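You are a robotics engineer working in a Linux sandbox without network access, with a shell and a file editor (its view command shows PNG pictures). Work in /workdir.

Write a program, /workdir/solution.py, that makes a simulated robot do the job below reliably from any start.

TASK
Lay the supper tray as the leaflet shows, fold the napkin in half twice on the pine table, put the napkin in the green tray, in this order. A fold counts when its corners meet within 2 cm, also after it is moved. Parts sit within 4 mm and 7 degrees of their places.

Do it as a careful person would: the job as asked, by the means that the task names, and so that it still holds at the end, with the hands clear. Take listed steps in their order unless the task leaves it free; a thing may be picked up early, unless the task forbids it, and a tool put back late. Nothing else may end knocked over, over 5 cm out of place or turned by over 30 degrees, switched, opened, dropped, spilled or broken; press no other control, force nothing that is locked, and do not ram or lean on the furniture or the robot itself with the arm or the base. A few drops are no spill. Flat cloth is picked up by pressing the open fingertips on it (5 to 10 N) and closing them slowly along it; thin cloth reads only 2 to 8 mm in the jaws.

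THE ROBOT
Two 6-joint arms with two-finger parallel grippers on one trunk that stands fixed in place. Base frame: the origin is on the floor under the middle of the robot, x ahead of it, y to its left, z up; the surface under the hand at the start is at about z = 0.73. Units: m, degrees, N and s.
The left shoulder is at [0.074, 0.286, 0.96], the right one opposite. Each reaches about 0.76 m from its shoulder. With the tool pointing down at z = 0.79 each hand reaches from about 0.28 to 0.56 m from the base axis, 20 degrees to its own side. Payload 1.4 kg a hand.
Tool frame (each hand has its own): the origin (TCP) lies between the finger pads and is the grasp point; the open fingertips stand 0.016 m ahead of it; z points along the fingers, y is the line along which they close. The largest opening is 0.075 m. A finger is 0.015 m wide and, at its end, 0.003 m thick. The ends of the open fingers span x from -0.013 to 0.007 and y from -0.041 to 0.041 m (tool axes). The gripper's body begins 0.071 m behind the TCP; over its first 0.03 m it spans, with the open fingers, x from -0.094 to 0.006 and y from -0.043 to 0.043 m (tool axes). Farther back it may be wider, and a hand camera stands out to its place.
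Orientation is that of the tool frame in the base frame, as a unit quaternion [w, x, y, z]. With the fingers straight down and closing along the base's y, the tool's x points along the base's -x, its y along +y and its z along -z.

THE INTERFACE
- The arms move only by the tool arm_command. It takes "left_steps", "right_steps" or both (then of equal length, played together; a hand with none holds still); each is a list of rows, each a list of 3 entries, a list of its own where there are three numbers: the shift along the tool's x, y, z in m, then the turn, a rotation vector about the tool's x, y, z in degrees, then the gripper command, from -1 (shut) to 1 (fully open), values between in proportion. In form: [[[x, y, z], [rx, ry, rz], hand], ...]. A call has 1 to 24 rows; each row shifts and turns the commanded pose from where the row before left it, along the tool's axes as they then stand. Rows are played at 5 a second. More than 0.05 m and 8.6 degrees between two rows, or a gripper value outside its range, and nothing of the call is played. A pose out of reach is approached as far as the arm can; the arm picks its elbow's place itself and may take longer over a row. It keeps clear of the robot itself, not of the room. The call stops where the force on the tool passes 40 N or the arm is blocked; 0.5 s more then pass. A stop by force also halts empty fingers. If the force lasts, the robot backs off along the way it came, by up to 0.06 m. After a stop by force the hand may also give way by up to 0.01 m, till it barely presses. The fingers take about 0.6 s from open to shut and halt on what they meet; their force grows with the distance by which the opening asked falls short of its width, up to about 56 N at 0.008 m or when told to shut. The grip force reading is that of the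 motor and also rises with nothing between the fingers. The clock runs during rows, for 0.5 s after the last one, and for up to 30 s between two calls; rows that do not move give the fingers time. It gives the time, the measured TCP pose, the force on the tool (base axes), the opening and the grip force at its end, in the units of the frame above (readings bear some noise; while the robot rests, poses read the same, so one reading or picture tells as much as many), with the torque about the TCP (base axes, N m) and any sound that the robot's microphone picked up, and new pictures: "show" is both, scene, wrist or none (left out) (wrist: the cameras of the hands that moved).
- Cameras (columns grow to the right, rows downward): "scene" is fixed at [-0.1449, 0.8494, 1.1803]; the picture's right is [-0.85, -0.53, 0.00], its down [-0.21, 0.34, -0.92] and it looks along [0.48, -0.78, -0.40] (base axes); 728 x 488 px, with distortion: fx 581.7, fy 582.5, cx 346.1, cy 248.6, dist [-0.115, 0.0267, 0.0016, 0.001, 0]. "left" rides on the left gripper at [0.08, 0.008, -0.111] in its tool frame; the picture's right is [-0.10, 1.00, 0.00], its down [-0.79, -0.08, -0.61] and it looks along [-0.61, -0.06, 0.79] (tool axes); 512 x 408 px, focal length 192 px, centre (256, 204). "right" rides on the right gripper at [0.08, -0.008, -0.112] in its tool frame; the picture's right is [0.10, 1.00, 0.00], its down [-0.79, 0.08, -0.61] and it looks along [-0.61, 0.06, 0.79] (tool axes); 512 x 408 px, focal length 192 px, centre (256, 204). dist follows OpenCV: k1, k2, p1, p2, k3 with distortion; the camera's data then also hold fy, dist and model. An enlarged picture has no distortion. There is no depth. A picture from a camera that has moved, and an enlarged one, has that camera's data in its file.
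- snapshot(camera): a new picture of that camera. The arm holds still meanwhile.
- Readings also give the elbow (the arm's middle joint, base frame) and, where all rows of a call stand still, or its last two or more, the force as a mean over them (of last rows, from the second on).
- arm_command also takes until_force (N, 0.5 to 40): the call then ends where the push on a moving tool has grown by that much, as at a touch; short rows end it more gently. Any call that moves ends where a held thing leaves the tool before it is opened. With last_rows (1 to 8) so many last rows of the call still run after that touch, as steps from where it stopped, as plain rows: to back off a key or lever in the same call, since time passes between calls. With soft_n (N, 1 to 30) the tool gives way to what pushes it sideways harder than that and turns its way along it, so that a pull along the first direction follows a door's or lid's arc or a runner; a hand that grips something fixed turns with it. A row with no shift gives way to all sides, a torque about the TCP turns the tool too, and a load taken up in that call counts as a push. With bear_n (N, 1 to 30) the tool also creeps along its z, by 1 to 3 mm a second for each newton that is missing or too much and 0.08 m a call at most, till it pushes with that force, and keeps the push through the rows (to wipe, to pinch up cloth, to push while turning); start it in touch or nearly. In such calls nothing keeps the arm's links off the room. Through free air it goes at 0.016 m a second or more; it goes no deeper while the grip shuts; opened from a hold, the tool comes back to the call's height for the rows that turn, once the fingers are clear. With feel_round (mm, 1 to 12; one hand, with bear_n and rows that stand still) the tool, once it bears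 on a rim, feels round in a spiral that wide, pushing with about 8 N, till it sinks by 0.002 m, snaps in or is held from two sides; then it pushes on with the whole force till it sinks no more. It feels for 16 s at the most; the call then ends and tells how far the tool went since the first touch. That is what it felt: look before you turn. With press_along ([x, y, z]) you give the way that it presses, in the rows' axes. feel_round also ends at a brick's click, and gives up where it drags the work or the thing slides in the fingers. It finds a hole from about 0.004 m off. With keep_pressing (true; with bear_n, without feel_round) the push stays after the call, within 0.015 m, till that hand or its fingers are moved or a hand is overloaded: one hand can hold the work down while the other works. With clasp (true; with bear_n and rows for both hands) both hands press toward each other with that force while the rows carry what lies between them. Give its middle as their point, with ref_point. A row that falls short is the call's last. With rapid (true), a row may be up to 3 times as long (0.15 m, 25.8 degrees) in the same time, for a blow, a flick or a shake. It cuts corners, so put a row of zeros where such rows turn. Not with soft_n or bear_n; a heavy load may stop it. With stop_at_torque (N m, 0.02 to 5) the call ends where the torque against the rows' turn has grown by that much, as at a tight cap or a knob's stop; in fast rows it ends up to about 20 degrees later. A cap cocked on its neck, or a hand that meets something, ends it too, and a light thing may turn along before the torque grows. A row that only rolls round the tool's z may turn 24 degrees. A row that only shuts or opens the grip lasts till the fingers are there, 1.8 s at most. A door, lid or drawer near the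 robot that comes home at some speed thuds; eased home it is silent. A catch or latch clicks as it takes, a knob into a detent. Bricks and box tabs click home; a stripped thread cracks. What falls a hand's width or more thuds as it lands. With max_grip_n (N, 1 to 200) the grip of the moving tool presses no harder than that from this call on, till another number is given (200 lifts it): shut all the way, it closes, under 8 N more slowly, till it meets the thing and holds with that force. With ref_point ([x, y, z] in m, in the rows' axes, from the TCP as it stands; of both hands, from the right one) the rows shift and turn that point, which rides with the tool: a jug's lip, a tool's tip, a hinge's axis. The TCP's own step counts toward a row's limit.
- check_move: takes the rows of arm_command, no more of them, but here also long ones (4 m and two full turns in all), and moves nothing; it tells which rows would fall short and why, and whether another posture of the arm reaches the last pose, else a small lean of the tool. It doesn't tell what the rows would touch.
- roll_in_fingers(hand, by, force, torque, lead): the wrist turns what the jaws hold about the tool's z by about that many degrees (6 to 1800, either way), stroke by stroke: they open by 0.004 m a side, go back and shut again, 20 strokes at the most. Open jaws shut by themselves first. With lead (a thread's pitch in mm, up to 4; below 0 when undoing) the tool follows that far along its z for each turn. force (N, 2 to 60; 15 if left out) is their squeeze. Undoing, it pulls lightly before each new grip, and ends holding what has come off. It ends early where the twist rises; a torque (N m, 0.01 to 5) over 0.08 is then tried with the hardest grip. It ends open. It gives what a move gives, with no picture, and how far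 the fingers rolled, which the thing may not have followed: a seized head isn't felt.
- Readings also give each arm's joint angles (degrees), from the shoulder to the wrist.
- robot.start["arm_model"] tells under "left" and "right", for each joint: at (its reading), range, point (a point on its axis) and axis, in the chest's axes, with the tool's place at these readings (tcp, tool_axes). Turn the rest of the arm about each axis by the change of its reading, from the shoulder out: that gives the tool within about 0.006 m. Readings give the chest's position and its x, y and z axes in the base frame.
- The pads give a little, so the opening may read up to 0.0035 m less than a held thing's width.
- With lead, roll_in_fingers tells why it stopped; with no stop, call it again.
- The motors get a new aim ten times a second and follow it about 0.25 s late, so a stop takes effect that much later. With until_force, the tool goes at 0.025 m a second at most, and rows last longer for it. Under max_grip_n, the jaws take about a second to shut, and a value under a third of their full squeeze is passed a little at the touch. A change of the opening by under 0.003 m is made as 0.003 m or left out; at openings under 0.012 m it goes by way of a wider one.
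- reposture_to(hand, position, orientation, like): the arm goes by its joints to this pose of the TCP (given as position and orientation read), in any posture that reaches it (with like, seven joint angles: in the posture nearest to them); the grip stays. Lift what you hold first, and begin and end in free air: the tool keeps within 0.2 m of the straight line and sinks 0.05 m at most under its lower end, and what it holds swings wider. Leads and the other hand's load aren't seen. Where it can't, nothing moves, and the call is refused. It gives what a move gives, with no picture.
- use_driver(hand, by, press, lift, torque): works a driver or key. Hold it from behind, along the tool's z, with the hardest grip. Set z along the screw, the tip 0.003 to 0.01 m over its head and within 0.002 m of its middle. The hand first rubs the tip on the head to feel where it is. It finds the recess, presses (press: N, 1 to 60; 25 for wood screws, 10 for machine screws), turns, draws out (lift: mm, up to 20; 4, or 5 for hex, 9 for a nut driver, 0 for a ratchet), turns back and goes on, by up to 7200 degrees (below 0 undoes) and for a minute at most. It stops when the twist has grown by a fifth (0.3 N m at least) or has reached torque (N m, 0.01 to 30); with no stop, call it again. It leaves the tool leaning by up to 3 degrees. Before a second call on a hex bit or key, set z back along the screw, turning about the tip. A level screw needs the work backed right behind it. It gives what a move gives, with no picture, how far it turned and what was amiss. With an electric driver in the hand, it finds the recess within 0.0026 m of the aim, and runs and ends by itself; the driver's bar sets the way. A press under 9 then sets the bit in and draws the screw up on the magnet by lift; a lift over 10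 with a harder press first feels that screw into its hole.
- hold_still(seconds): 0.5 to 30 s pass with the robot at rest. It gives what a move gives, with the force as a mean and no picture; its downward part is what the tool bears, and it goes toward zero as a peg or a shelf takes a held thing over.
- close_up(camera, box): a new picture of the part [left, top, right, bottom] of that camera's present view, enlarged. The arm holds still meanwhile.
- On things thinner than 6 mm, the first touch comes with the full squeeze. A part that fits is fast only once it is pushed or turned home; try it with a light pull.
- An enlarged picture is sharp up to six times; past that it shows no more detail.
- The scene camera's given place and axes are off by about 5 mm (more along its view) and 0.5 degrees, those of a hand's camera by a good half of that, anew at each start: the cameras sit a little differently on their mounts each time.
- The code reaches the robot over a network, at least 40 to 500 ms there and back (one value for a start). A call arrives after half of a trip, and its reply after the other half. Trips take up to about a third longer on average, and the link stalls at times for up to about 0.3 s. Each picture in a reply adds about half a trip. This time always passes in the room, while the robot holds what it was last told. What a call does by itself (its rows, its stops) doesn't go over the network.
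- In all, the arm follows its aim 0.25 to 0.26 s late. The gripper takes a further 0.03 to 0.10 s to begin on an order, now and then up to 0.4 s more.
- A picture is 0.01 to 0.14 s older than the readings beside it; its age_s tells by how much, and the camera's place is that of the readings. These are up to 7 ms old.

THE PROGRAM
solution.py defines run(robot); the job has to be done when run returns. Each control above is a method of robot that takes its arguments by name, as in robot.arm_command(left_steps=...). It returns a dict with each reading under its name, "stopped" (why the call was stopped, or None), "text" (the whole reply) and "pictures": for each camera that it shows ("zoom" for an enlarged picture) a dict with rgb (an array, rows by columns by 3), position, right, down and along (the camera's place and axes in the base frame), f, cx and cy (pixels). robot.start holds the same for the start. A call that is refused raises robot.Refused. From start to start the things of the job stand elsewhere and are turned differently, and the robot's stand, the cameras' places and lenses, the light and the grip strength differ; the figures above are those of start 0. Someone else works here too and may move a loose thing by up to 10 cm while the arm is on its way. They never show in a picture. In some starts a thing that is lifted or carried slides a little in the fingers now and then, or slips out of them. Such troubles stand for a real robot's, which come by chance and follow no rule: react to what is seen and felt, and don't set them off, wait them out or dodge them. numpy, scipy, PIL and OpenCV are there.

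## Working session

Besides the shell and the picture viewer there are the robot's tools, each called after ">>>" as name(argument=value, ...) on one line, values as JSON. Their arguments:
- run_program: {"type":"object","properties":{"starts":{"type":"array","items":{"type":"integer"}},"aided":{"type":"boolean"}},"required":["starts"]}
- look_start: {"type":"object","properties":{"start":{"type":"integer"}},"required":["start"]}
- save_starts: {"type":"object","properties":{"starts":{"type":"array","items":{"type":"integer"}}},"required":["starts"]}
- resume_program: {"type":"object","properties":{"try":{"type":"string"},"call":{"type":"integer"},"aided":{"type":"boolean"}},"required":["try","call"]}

Start 0 reads:
t: 0.0
left_position: [0.2716, 0.0385, 0.9446]
left_orientation: [0.003, 0.001, 1.0, 0.0]
left_force: [-0.8, 0.5, 0.1]
left_wrist_torque: [-0.01, -0.02, 0.01]
left_opening: 0.075
left_grip_force: 0.1
left_joint angles: [45.8, 20.6, 0.0, 88.1, 70.9, 90.3, 45.7]
left_elbow: [0.139, 0.219, 1.207]
right_position: [0.3353, -0.2084, 0.9439]
right_orientation: [0.0, 0.001, 1.0, 0.004]
right_force: [-0.4, -0.4, 0.7]
right_wrist_torque: [0.02, -0.02, -0.02]
right_opening: 0.075
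right_grip_force: 0.1
right_joint angles: [15.8, 13.5, 0.0, 97.7, 68.7, 89.6, 15.9]
right_elbow: [0.138, -0.278, 1.2171]
chest position: [0.0003, -0.0001, 0.9601]
chest axes: [[1.0, 0.0, 0.0], [0.0, 1.0, 0.0], [0.0, 0.0, 1.0]]
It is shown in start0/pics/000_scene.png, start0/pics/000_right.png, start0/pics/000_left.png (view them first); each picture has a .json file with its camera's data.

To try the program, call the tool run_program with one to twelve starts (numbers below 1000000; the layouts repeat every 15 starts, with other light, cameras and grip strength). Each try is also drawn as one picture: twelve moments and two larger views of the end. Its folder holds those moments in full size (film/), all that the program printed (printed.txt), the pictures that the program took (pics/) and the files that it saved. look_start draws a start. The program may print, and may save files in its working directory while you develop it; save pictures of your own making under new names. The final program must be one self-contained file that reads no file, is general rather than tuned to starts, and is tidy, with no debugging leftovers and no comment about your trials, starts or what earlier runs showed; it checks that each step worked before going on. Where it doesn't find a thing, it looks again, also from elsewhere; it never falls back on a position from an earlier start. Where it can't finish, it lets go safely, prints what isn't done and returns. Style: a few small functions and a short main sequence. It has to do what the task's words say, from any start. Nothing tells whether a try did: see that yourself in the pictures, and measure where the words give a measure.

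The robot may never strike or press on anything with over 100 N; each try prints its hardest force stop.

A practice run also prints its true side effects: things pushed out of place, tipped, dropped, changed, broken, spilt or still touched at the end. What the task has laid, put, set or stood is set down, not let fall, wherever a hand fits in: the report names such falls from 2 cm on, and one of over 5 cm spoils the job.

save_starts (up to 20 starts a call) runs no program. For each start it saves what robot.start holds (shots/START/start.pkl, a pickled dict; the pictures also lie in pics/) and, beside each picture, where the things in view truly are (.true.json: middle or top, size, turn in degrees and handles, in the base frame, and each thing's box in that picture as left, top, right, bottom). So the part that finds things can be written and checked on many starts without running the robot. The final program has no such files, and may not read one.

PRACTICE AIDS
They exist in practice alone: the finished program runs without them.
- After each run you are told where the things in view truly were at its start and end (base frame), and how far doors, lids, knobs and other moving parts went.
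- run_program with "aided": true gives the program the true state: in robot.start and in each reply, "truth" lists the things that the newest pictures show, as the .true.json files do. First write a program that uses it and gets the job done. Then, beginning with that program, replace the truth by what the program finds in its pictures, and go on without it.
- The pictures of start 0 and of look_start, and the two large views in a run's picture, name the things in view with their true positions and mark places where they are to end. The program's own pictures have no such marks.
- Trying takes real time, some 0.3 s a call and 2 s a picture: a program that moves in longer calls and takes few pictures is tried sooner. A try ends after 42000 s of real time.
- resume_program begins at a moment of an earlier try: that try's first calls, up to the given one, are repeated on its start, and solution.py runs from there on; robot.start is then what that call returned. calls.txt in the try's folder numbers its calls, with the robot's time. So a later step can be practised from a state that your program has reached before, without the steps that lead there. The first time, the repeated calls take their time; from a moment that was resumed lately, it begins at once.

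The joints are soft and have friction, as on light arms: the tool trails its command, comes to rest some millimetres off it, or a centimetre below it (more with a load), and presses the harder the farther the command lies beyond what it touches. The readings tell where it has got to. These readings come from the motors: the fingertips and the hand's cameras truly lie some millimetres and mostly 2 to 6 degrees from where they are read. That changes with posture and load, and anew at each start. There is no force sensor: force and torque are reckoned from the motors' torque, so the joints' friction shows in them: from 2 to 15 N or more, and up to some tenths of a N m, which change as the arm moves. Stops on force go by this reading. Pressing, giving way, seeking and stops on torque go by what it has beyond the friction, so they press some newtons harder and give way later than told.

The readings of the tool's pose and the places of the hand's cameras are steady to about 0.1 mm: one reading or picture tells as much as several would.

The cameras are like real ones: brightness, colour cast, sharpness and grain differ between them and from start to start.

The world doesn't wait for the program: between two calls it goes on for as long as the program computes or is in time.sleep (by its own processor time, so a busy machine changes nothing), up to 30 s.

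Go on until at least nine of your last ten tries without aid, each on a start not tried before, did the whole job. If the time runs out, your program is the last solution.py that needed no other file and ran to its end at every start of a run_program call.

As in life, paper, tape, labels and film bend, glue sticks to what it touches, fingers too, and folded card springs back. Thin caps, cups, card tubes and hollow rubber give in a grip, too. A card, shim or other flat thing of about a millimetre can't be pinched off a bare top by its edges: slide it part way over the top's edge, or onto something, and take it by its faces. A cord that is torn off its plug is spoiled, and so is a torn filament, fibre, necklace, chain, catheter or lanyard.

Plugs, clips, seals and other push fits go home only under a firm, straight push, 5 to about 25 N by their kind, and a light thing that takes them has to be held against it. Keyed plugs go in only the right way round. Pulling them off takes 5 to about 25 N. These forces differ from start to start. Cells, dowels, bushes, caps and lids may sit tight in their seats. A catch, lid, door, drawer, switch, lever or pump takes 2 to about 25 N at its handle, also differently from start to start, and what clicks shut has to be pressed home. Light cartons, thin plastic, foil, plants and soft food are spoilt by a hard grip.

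```bash
cd /workdir; ls -laR . | head -50; cat start0/pics/*.json; nproc; python3 -c "import cv2,scipy,numpy;print(cv2.__version__,scipy.__version__,numpy.__version__)"
```

```text
.:
total 16
drwxr-xr-x  4 agent agent 4096 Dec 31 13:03 .
drwxr-xr-x 22 root  root  4096 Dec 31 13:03 ..
drwxr-xr-x  2 agent agent 4096 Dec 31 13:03 pics
drwxr-xr-x  3 agent agent 4096 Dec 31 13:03 start0

./pics:
total 8
drwxr-xr-x 2 agent agent 4096 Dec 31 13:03 .
drwxr-xr-x 4 agent agent 4096 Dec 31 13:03 ..

./start0:
total 12
drwxr-xr-x 3 agent agent 4096 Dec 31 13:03 .
drwxr-xr-x 4 agent agent 4096 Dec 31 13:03 ..
drwxr-xr-x 2 agent agent 4096 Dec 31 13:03 pics

./start0/pics:
total 960
drwxr-xr-x 2 agent agent   4096 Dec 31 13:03 .
drwxr-xr-x 3 agent agent   4096 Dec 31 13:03 ..
-rw-r--r-- 1 agent agent    198 Jan  1  1970 000_left.json
-rw-r--r-- 1 agent agent 282373 Jan  1  1970 000_left.png
-rw-r--r-- 1 agent agent    197 Jan  1  1970 000_right.json
-rw-r--r-- 1 agent agent 258404 Jan  1  1970 000_right.png
-rw-r--r-- 1 agent agent    275 Jan  1  1970 000_scene.json
-rw-r--r-- 1 agent agent 416555 Jan  1  1970 000_scene.png
{"position": [0.1909, 0.0476, 1.0556], "right": [0.0991, 0.9951, 0.0005], "down": [0.7819, -0.0781, 0.6185], "along": [0.6155, -0.0609, -0.7858], "f": 191.9, "cx": 256.0, "cy": 204.0, "age_s": 0.03}{"position": [0.2554, -0.2169, 1.0557], "right": [-0.0972, 0.9952, 0.0076], "down": [0.7868, 0.0721, 0.6131], "along": [0.6096, 0.0656, -0.79], "f": 191.9, "cx": 256.0, "cy": 204.0, "age_s": 0.029}{"position": [-0.1449, 0.8494, 1.1803], "right": [-0.8486, -0.5291, 0.0], "down": [-0.2116, 0.3393, -0.9166], "along": [0.485, -0.7778, -0.3998], "f": 581.7, "cx": 346.1, "cy": 248.6, "fy": 582.5, "dist": [-0.115, 0.0267, 0.0016, 0.001, 0], "model": "radial", "age_s": 0.054}2
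4.12.0 1.16.1 2.3.5
```

View /workdir/start0/pics/000_scene.png

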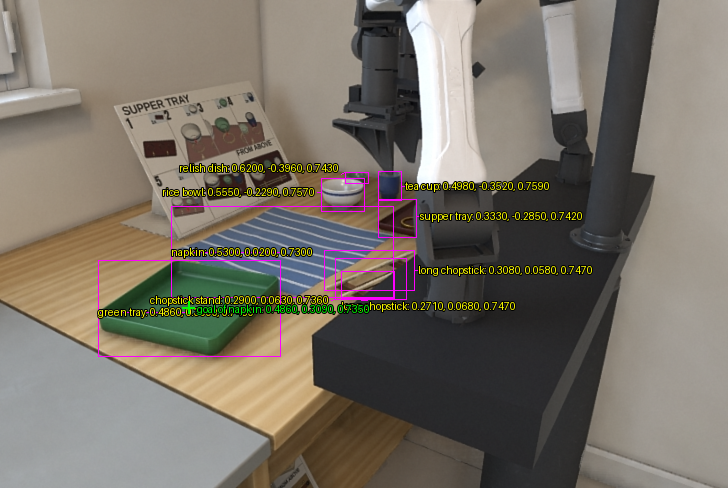

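View /workdir/start0/pics/000_right.png

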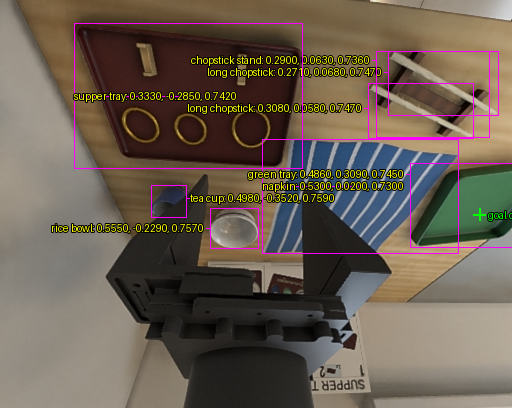

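View /workdir/start0/pics/000_left.png

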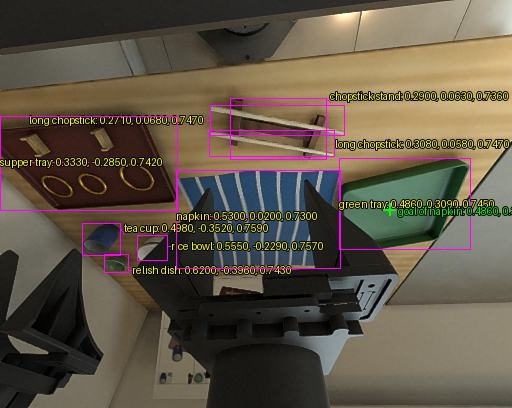

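>>> save_starts(starts=[0,1,2,3,4,5,6,7,8,9,10,11,12,13,14,15,16,17,18,19])

```text
shots/0: start.pkl, pics/000_scene.true.json, pics/000_right.true.json, pics/000_left.true.json
shots/1: start.pkl, pics/000_scene.true.json, pics/000_right.true.json, pics/000_left.true.json
shots/2: start.pkl, pics/000_scene.true.json, pics/000_right.true.json, pics/000_left.true.json
shots/3: start.pkl, pics/000_scene.true.json, pics/000_right.true.json, pics/000_left.true.json
shots/4: start.pkl, pics/000_scene.true.json, pics/000_right.true.json, pics/000_left.true.json
shots/5: start.pkl, pics/000_scene.true.json, pics/000_right.true.json, pics/000_left.true.json
shots/6: start.pkl, pics/000_scene.true.json, pics/000_right.true.json, pics/000_left.true.json
shots/7: start.pkl, pics/000_scene.true.json, pics/000_right.true.json, pics/000_left.true.json
shots/8: start.pkl, pics/000_scene.true.json, pics/000_right.true.json, pics/000_left.true.json
shots/9: start.pkl, pics/000_scene.true.json, pics/000_right.true.json, pics/000_left.true.json
shots/10: start.pkl, pics/000_scene.true.json, pics/000_right.true.json, pics/000_left.true.json
shots/11: start.pkl, pics/000_scene.true.json, pics/000_right.true.json, pics/000_left.true.json
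shots/12: start.pkl, pics/000_scene.true.json, pics/000_right.true.json, pics/000_left.true.json
shots/13: start.pkl, pics/000_scene.true.json, pics/000_right.true.json, pics/000_left.true.json
shots/14: start.pkl, pics/000_scene.true.json, pics/000_right.true.json, pics/000_left.true.json
shots/15: start.pkl, pics/000_scene.true.json, pics/000_right.true.json, pics/000_left.true.json
shots/16: start.pkl, pics/000_scene.true.json, pics/000_right.true.json, pics/000_left.true.json
shots/17: start.pkl, pics/000_scene.true.json, pics/000_right.true.json, pics/000_left.true.json
shots/18: start.pkl, pics/000_scene.true.json, pics/000_right.true.json, pics/000_left.true.json
shots/19: start.pkl, pics/000_scene.true.json, pics/000_right.true.json, pics/000_left.true.json
```

```bash
cd /workdir; ls shots/0/pics; cat shots/0/pics/000_scene.true.json; echo; cat shots/0/pics/000_right.true.json; python3 -c "
import pickle
d=pickle.load(open('shots/0/start.pkl','rb'))
for k,v in d.items():
    if k=='pictures':
        for c,p in v.items(): print(c,{a:(b if a!='rgb' else b.shape) for a,b in p.items()})
    else: print(k,repr(v))
"
```

```text
000_left.json
000_left.png
000_left.true.json
000_right.json
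000_right.png
000_right.true.json
000_scene.json
000_scene.png
000_scene.true.json
{"time_s": 0.0, "things": [{"name": "rice bowl", "centre": [0.555, -0.229, 0.757], "size": [0.1, 0.098, 0.055], "yaw": 175.0, "tilt": 0, "foot_top_z": [0.73, 0.785], "box": [321, 178, 364, 211]}, {"name": "relish dish", "centre": [0.62, -0.396, 0.743], "size": [0.058, 0.057, 0.027], "yaw": 120.0, "tilt": 0, "foot_top_z": [0.73, 0.757], "box": [345, 172, 368, 183]}, {"name": "tea cup", "centre": [0.498, -0.352, 0.759], "size": [0.054, 0.053, 0.058], "yaw": 41.0, "tilt": 0, "foot_top_z": [0.73, 0.788], "box": [378, 171, 401, 200]}, {"name": "long chopstick", "centre": [0.271, 0.068, 0.747], "size": [0.21, 0.007, 0.007], "yaw": 75.0, "tilt": 0, "foot_top_z": [0.743, 0.75], "box": [341, 271, 394, 298]}, {"name": "long chopstick", "centre": [0.308, 0.058, 0.747], "size": [0.21, 0.007, 0.007], "yaw": 75.0, "tilt": 0, "foot_top_z": [0.743, 0.75], "box": [324, 250, 414, 290]}, {"name": "napkin", "centre": [0.53, 0.02, 0.73], "corners": [[0.37, -0.138, 0.731], [0.693, -0.151, 0.731], [0.698, 0.172, 0.731], [0.376, 0.184, 0.731]], "top_z": 0.733, "own_corners": [[0.693, -0.151, 0.731], [0.698, 0.172, 0.731], [0.376, 0.184, 0.731], [0.37, -0.138, 0.731]], "lies_open": 1.0, "box": [171, 206, 393, 297]}, {"name": "pine table", "top": [0.598, -0.01, 0.73], "size": [0.93, 0.78], "yaw": 90.0}, {"name": "basket", "top": [0.486, 0.309, 0.735], "size": [0.202, 0.202], "yaw": -77.0}, {"name": "chopstick stand", "centre": [0.29, 0.063, 0.736], "size": [0.142, 0.07, 0.013], "yaw": -105.0, "tilt": 0, "foot_top_z": [0.73, 0.743], "box": [335, 258, 406, 299]}, {"name": "supper tray", "centre": [0.333, -0.285, 0.742], "size": [0.275, 0.17, 0.025], "yaw": -90.0, "tilt": 0, "foot_top_z": [0.73, 0.755], "box": [378, 199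, 416, 237]}, {"name": "green tray", "centre": [0.486, 0.309, 0.745], "size": [0.21, 0.21, 0.03], "yaw": -77.0, "tilt": 0, "foot_top_z": [0.73, 0.76], "box": [98, 260, 280, 356]}]}
{"time_s": 0.0, "things": [{"name": "rice bowl", "centre": [0.555, -0.229, 0.757], "size": [0.1, 0.098, 0.055], "yaw": 175.0, "tilt": 0, "foot_top_z": [0.73, 0.785], "box": [210, 208, 258, 248]}, {"name": "relish dish", "centre": [0.62, -0.396, 0.743], "size": [0.058, 0.057, 0.027], "yaw": 120.0, "tilt": 0, "foot_top_z": [0.73, 0.757]}, {"name": "tea cup", "centre": [0.498, -0.352, 0.759], "size": [0.054, 0.053, 0.058], "yaw": 41.0, "tilt": 0, "foot_top_z": [0.73, 0.788], "box": [151, 185, 186, 217]}, {"name": "long chopstick", "centre": [0.271, 0.068, 0.747], "size": [0.21, 0.007, 0.007], "yaw": 75.0, "tilt": 0, "foot_top_z": [0.743, 0.75], "box": [388, 51, 498, 115]}, {"name": "long chopstick", "centre": [0.308, 0.058, 0.747], "size": [0.21, 0.007, 0.007], "yaw": 75.0, "tilt": 0, "foot_top_z": [0.743, 0.75], "box": [368, 83, 473, 138]}, {"name": "napkin", "centre": [0.53, 0.02, 0.73], "corners": [[0.37, -0.138, 0.731], [0.693, -0.151, 0.731], [0.698, 0.172, 0.731], [0.376, 0.184, 0.731]], "top_z": 0.733, "own_corners": [[0.693, -0.151, 0.731], [0.698, 0.172, 0.731], [0.376, 0.184, 0.731], [0.37, -0.138, 0.731]], "lies_open": 1.0, "box": [262, 139, 458, 253]}, {"name": "pine table", "top": [0.598, -0.01, 0.73], "size": [0.93, 0.78], "yaw": 90.0}, {"name": "basket", "top": [0.486, 0.309, 0.735], "size": [0.202, 0.202], "yaw": -77.0}, {"name": "chopstick stand", "centre": [0.29, 0.063, 0.736], "size": [0.142, 0.07, 0.013], "yaw": -105.0, "tilt": 0, "foot_top_z": [0.73, 0.743], "box": [376, 51, 489, 137]}, {"name": "supper tray", "centre": [0.333, -0.285, 0.742], "size": [0.275, 0.17, 0.025], "yaw":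 -90.0, "tilt": 0, "foot_top_z": [0.73, 0.755], "box": [74, 23, 302, 168]}, {"name": "green tray", "centre": [0.486, 0.309, 0.745], "size": [0.21, 0.21, 0.03], "yaw": -77.0, "tilt": 0, "foot_top_z": [0.73, 0.76], "box": [410, 163, 512, 247]}]}stopped None
text 't: 0.0\nleft_position: [0.2716, 0.0385, 0.9446]\nleft_orientation: [0.003, 0.001, 1.0, 0.0]\nleft_force: [-0.8, 0.5, 0.1]\nleft_wrist_torque: [-0.01, -0.02, 0.01]\nleft_opening: 0.075\nleft_grip_force: 0.1\nleft_joint angles: [45.8, 20.6, 0.0, 88.1, 70.9, 90.3, 45.7]\nleft_elbow: [0.139, 0.219, 1.207]\nright_position: [0.3353, -0.2084, 0.9439]\nright_orientation: [0.0, 0.001, 1.0, 0.004]\nright_force: [-0.4, -0.4, 0.7]\nright_wrist_torque: [0.02, -0.02, -0.02]\nright_opening: 0.075\nright_grip_force: 0.1\nright_joint angles: [15.8, 13.5, 0.0, 97.7, 68.7, 89.6, 15.9]\nright_elbow: [0.138, -0.278, 1.2171]\nchest position: [0.0003, -0.0001, 0.9601]\nchest axes: [[1.0, 0.0, 0.0], [0.0, 1.0, 0.0], [0.0, 0.0, 1.0]]'
t 0.0
left_position [0.2716, 0.0385, 0.9446]
left_orientation [0.003, 0.001, 1.0, 0.0]
left_force [-0.8, 0.5, 0.1]
left_wrist_torque [-0.01, -0.02, 0.01]
left_opening 0.075
left_grip_force 0.1
left_joint angles [45.8, 20.6, 0.0, 88.1, 70.9, 90.3, 45.7]
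left_elbow [0.139, 0.219, 1.207]
right_position [0.3353, -0.2084, 0.9439]
right_orientation [0.0, 0.001, 1.0, 0.004]
right_force [-0.4, -0.4, 0.7]
right_wrist_torque [0.02, -0.02, -0.02]
right_opening 0.075
right_grip_force 0.1
right_joint angles [15.8, 13.5, 0.0, 97.7, 68.7, 89.6, 15.9]
right_elbow [0.138, -0.278, 1.2171]
chest position [0.0003, -0.0001, 0.9601]
chest axes [[1.0, 0.0, 0.0], [0.0, 1.0, 0.0], [0.0, 0.0, 1.0]]
scene {'position': array([-0.1449,  0.8494,  1.1803]), 'right': array([-0.8486, -0.5291,  0.    ]), 'down': array([-0.2116,  0.3393, -0.9166]), 'along': array([ 0.485 , -0.7778, -0.3998]), 'f': 581.7, 'cx': 346.1, 'cy': 248.6, 'fy': 582.5, 'dist': array([-0.115 ,  0.0267,  0.0016,  0.001 ,  0.    ]), 'model': 'radial', 'age_s': 0.054, 'rgb': (488, 728, 3)}
right {'position': array([ 0.2554, -0.2169,  1.0557]), 'right': array([-0.0972,  0.9952,  0.0076]), 'down': array([0.7868, 0.0721, 0.6131]), 'along': array([ 0.6096,  0.0656, -0.79  ]), 'f': 191.9, 'cx': 256.0, 'cy': 204.0, 'age_s': 0.029, 'rgb': (408, 512, 3)}
left {'position': array([0.1909, 0.0476, 1.0556]), 'right': array([9.910e-02, 9.951e-01, 5.000e-04]), 'down': array([ 0.7819, -0.0781,  0.6185]), 'along': array([ 0.6155, -0.0609, -0.7858]), 'f': 191.9, 'cx': 256.0, 'cy': 204.0, 'age_s': 0.03, 'rgb': (408, 512, 3)}
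arm_model {'left': {'at': [45.82, 20.62, 0.0, 88.11, 70.94, 90.3, 45.68], 'range': [[-148.0, 173.0], [-88.0, 118.0], [0.0, 0.0], [2.0, 175.0], [-88.0, 88.0], [2.0, 178.0], [-118.0, 118.0]], 'point': [[0.06, 0.3, -0.0409], [0.0739, 0.2856, 0.0], [0.0739, 0.2856, 0.0], [0.1387, 0.219, 0.2471], [0.3139, 0.0387, 0.2252], [0.3417, 0.0101, 0.1514], [0.3144, 0.0384, 0.1159]], 'axis': [[0.0, 0.0, -1.0], [0.7171, 0.6969, 0.0], [0.0, 0.0, 0.0], [0.7171, 0.6969, 0.0], [0.7171, 0.6969, 0.0], [0.6969, -0.7171, 0.0058], [-0.0077, 0.0005, 1.0]], 'slides': [False, False, False, False, False, False, False], 'tcp': [0.2715, 0.0385, -0.0154], 'tool_axes': [[-1.0, 0.0023, -0.0077], [0.0023, 1.0, -0.0005], [0.0077, -0.0005, -1.0]]}, 'right': {'at': [15.82, 13.46, 0.0, 97.7, 68.72, 89.6, 15.88], 'range': [[-148.0, 173.0], [-88.0, 118.0], [0.0, 0.0], [2.0, 175.0], [-88.0, 88.0], [2.0, 178.0], [-118.0, 118.0]], 'point': [[0.06, -0.3, -0.0409], [0.0792, -0.2945, 0.0], [0.0792, -0.2945, 0.0], [0.1384, -0.2778, 0.2567], [0.379, -0.2096, 0.2242], [0.4172, -0.1988, 0.1503], [0.3792, -0.2093, 0.1149]], 'axis': [[0.0, 0.0, 1.0], [-0.2726, 0.9621, 0.0], [0.0, 0.0, 0.0], [-0.2726, 0.9621, 0.0], [-0.2726, 0.9621, 0.0], [-0.9621, -0.2726, -0.002], [0.0001, 0.0073, -1.0]], 'slides': [False, False, False, False, False, False, False], 'tcp': [0.3352, -0.2083, -0.0161], 'tool_axes': [[-1.0, 0.0011, -0.0001], [0.0011, 1.0, 0.0073], [0.0001, 0.0073, -1.0]]}}
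```

```bash
cd /workdir; mkdir -p dev; cat > dev/mont.py <<'E'
import sys,cv2,numpy as np
def mont(ims,cols,scale=1.0,labels=None):
    h=max(i.shape[0] for i in ims);w=max(i.shape[1] for i in ims)
    rows=(len(ims)+cols-1)//cols
    o=np.zeros((rows*h,cols*w,3),np.uint8)
    for k,i in enumerate(ims):
        if i.ndim==2:i=np.dstack([i]*3)
        i=i.copy()
        if labels: cv2.putText(i,str(labels[k]),(5,25),0,0.8,(0,255,255),2)
        o[k//cols*h:k//cols*h+i.shape[0],k%cols*w:k%cols*w+i.shape[1]]=i
    return cv2.resize(o,None,fx=scale,fy=scale,interpolation=cv2.INTER_AREA if scale<1 else cv2.INTER_CUBIC)
if __name__=='__main__':
    out,cols,scale=sys.argv[1:4]
    fs=sys.argv[4:]
    cv2.imwrite(out,mont([cv2.imread(f) for f in fs],int(cols),float(scale),[f[-22:] for f in fs]))
E
python3 dev/mont.py dev/m1.jpg 3 0.8 shots/{1..9}/pics/000_scene.png;  python3 dev/mont.py dev/m2.jpg 4 0.9 shots/{1..6}/pics/000_{right,left}.png
```

```text
(no output)
```

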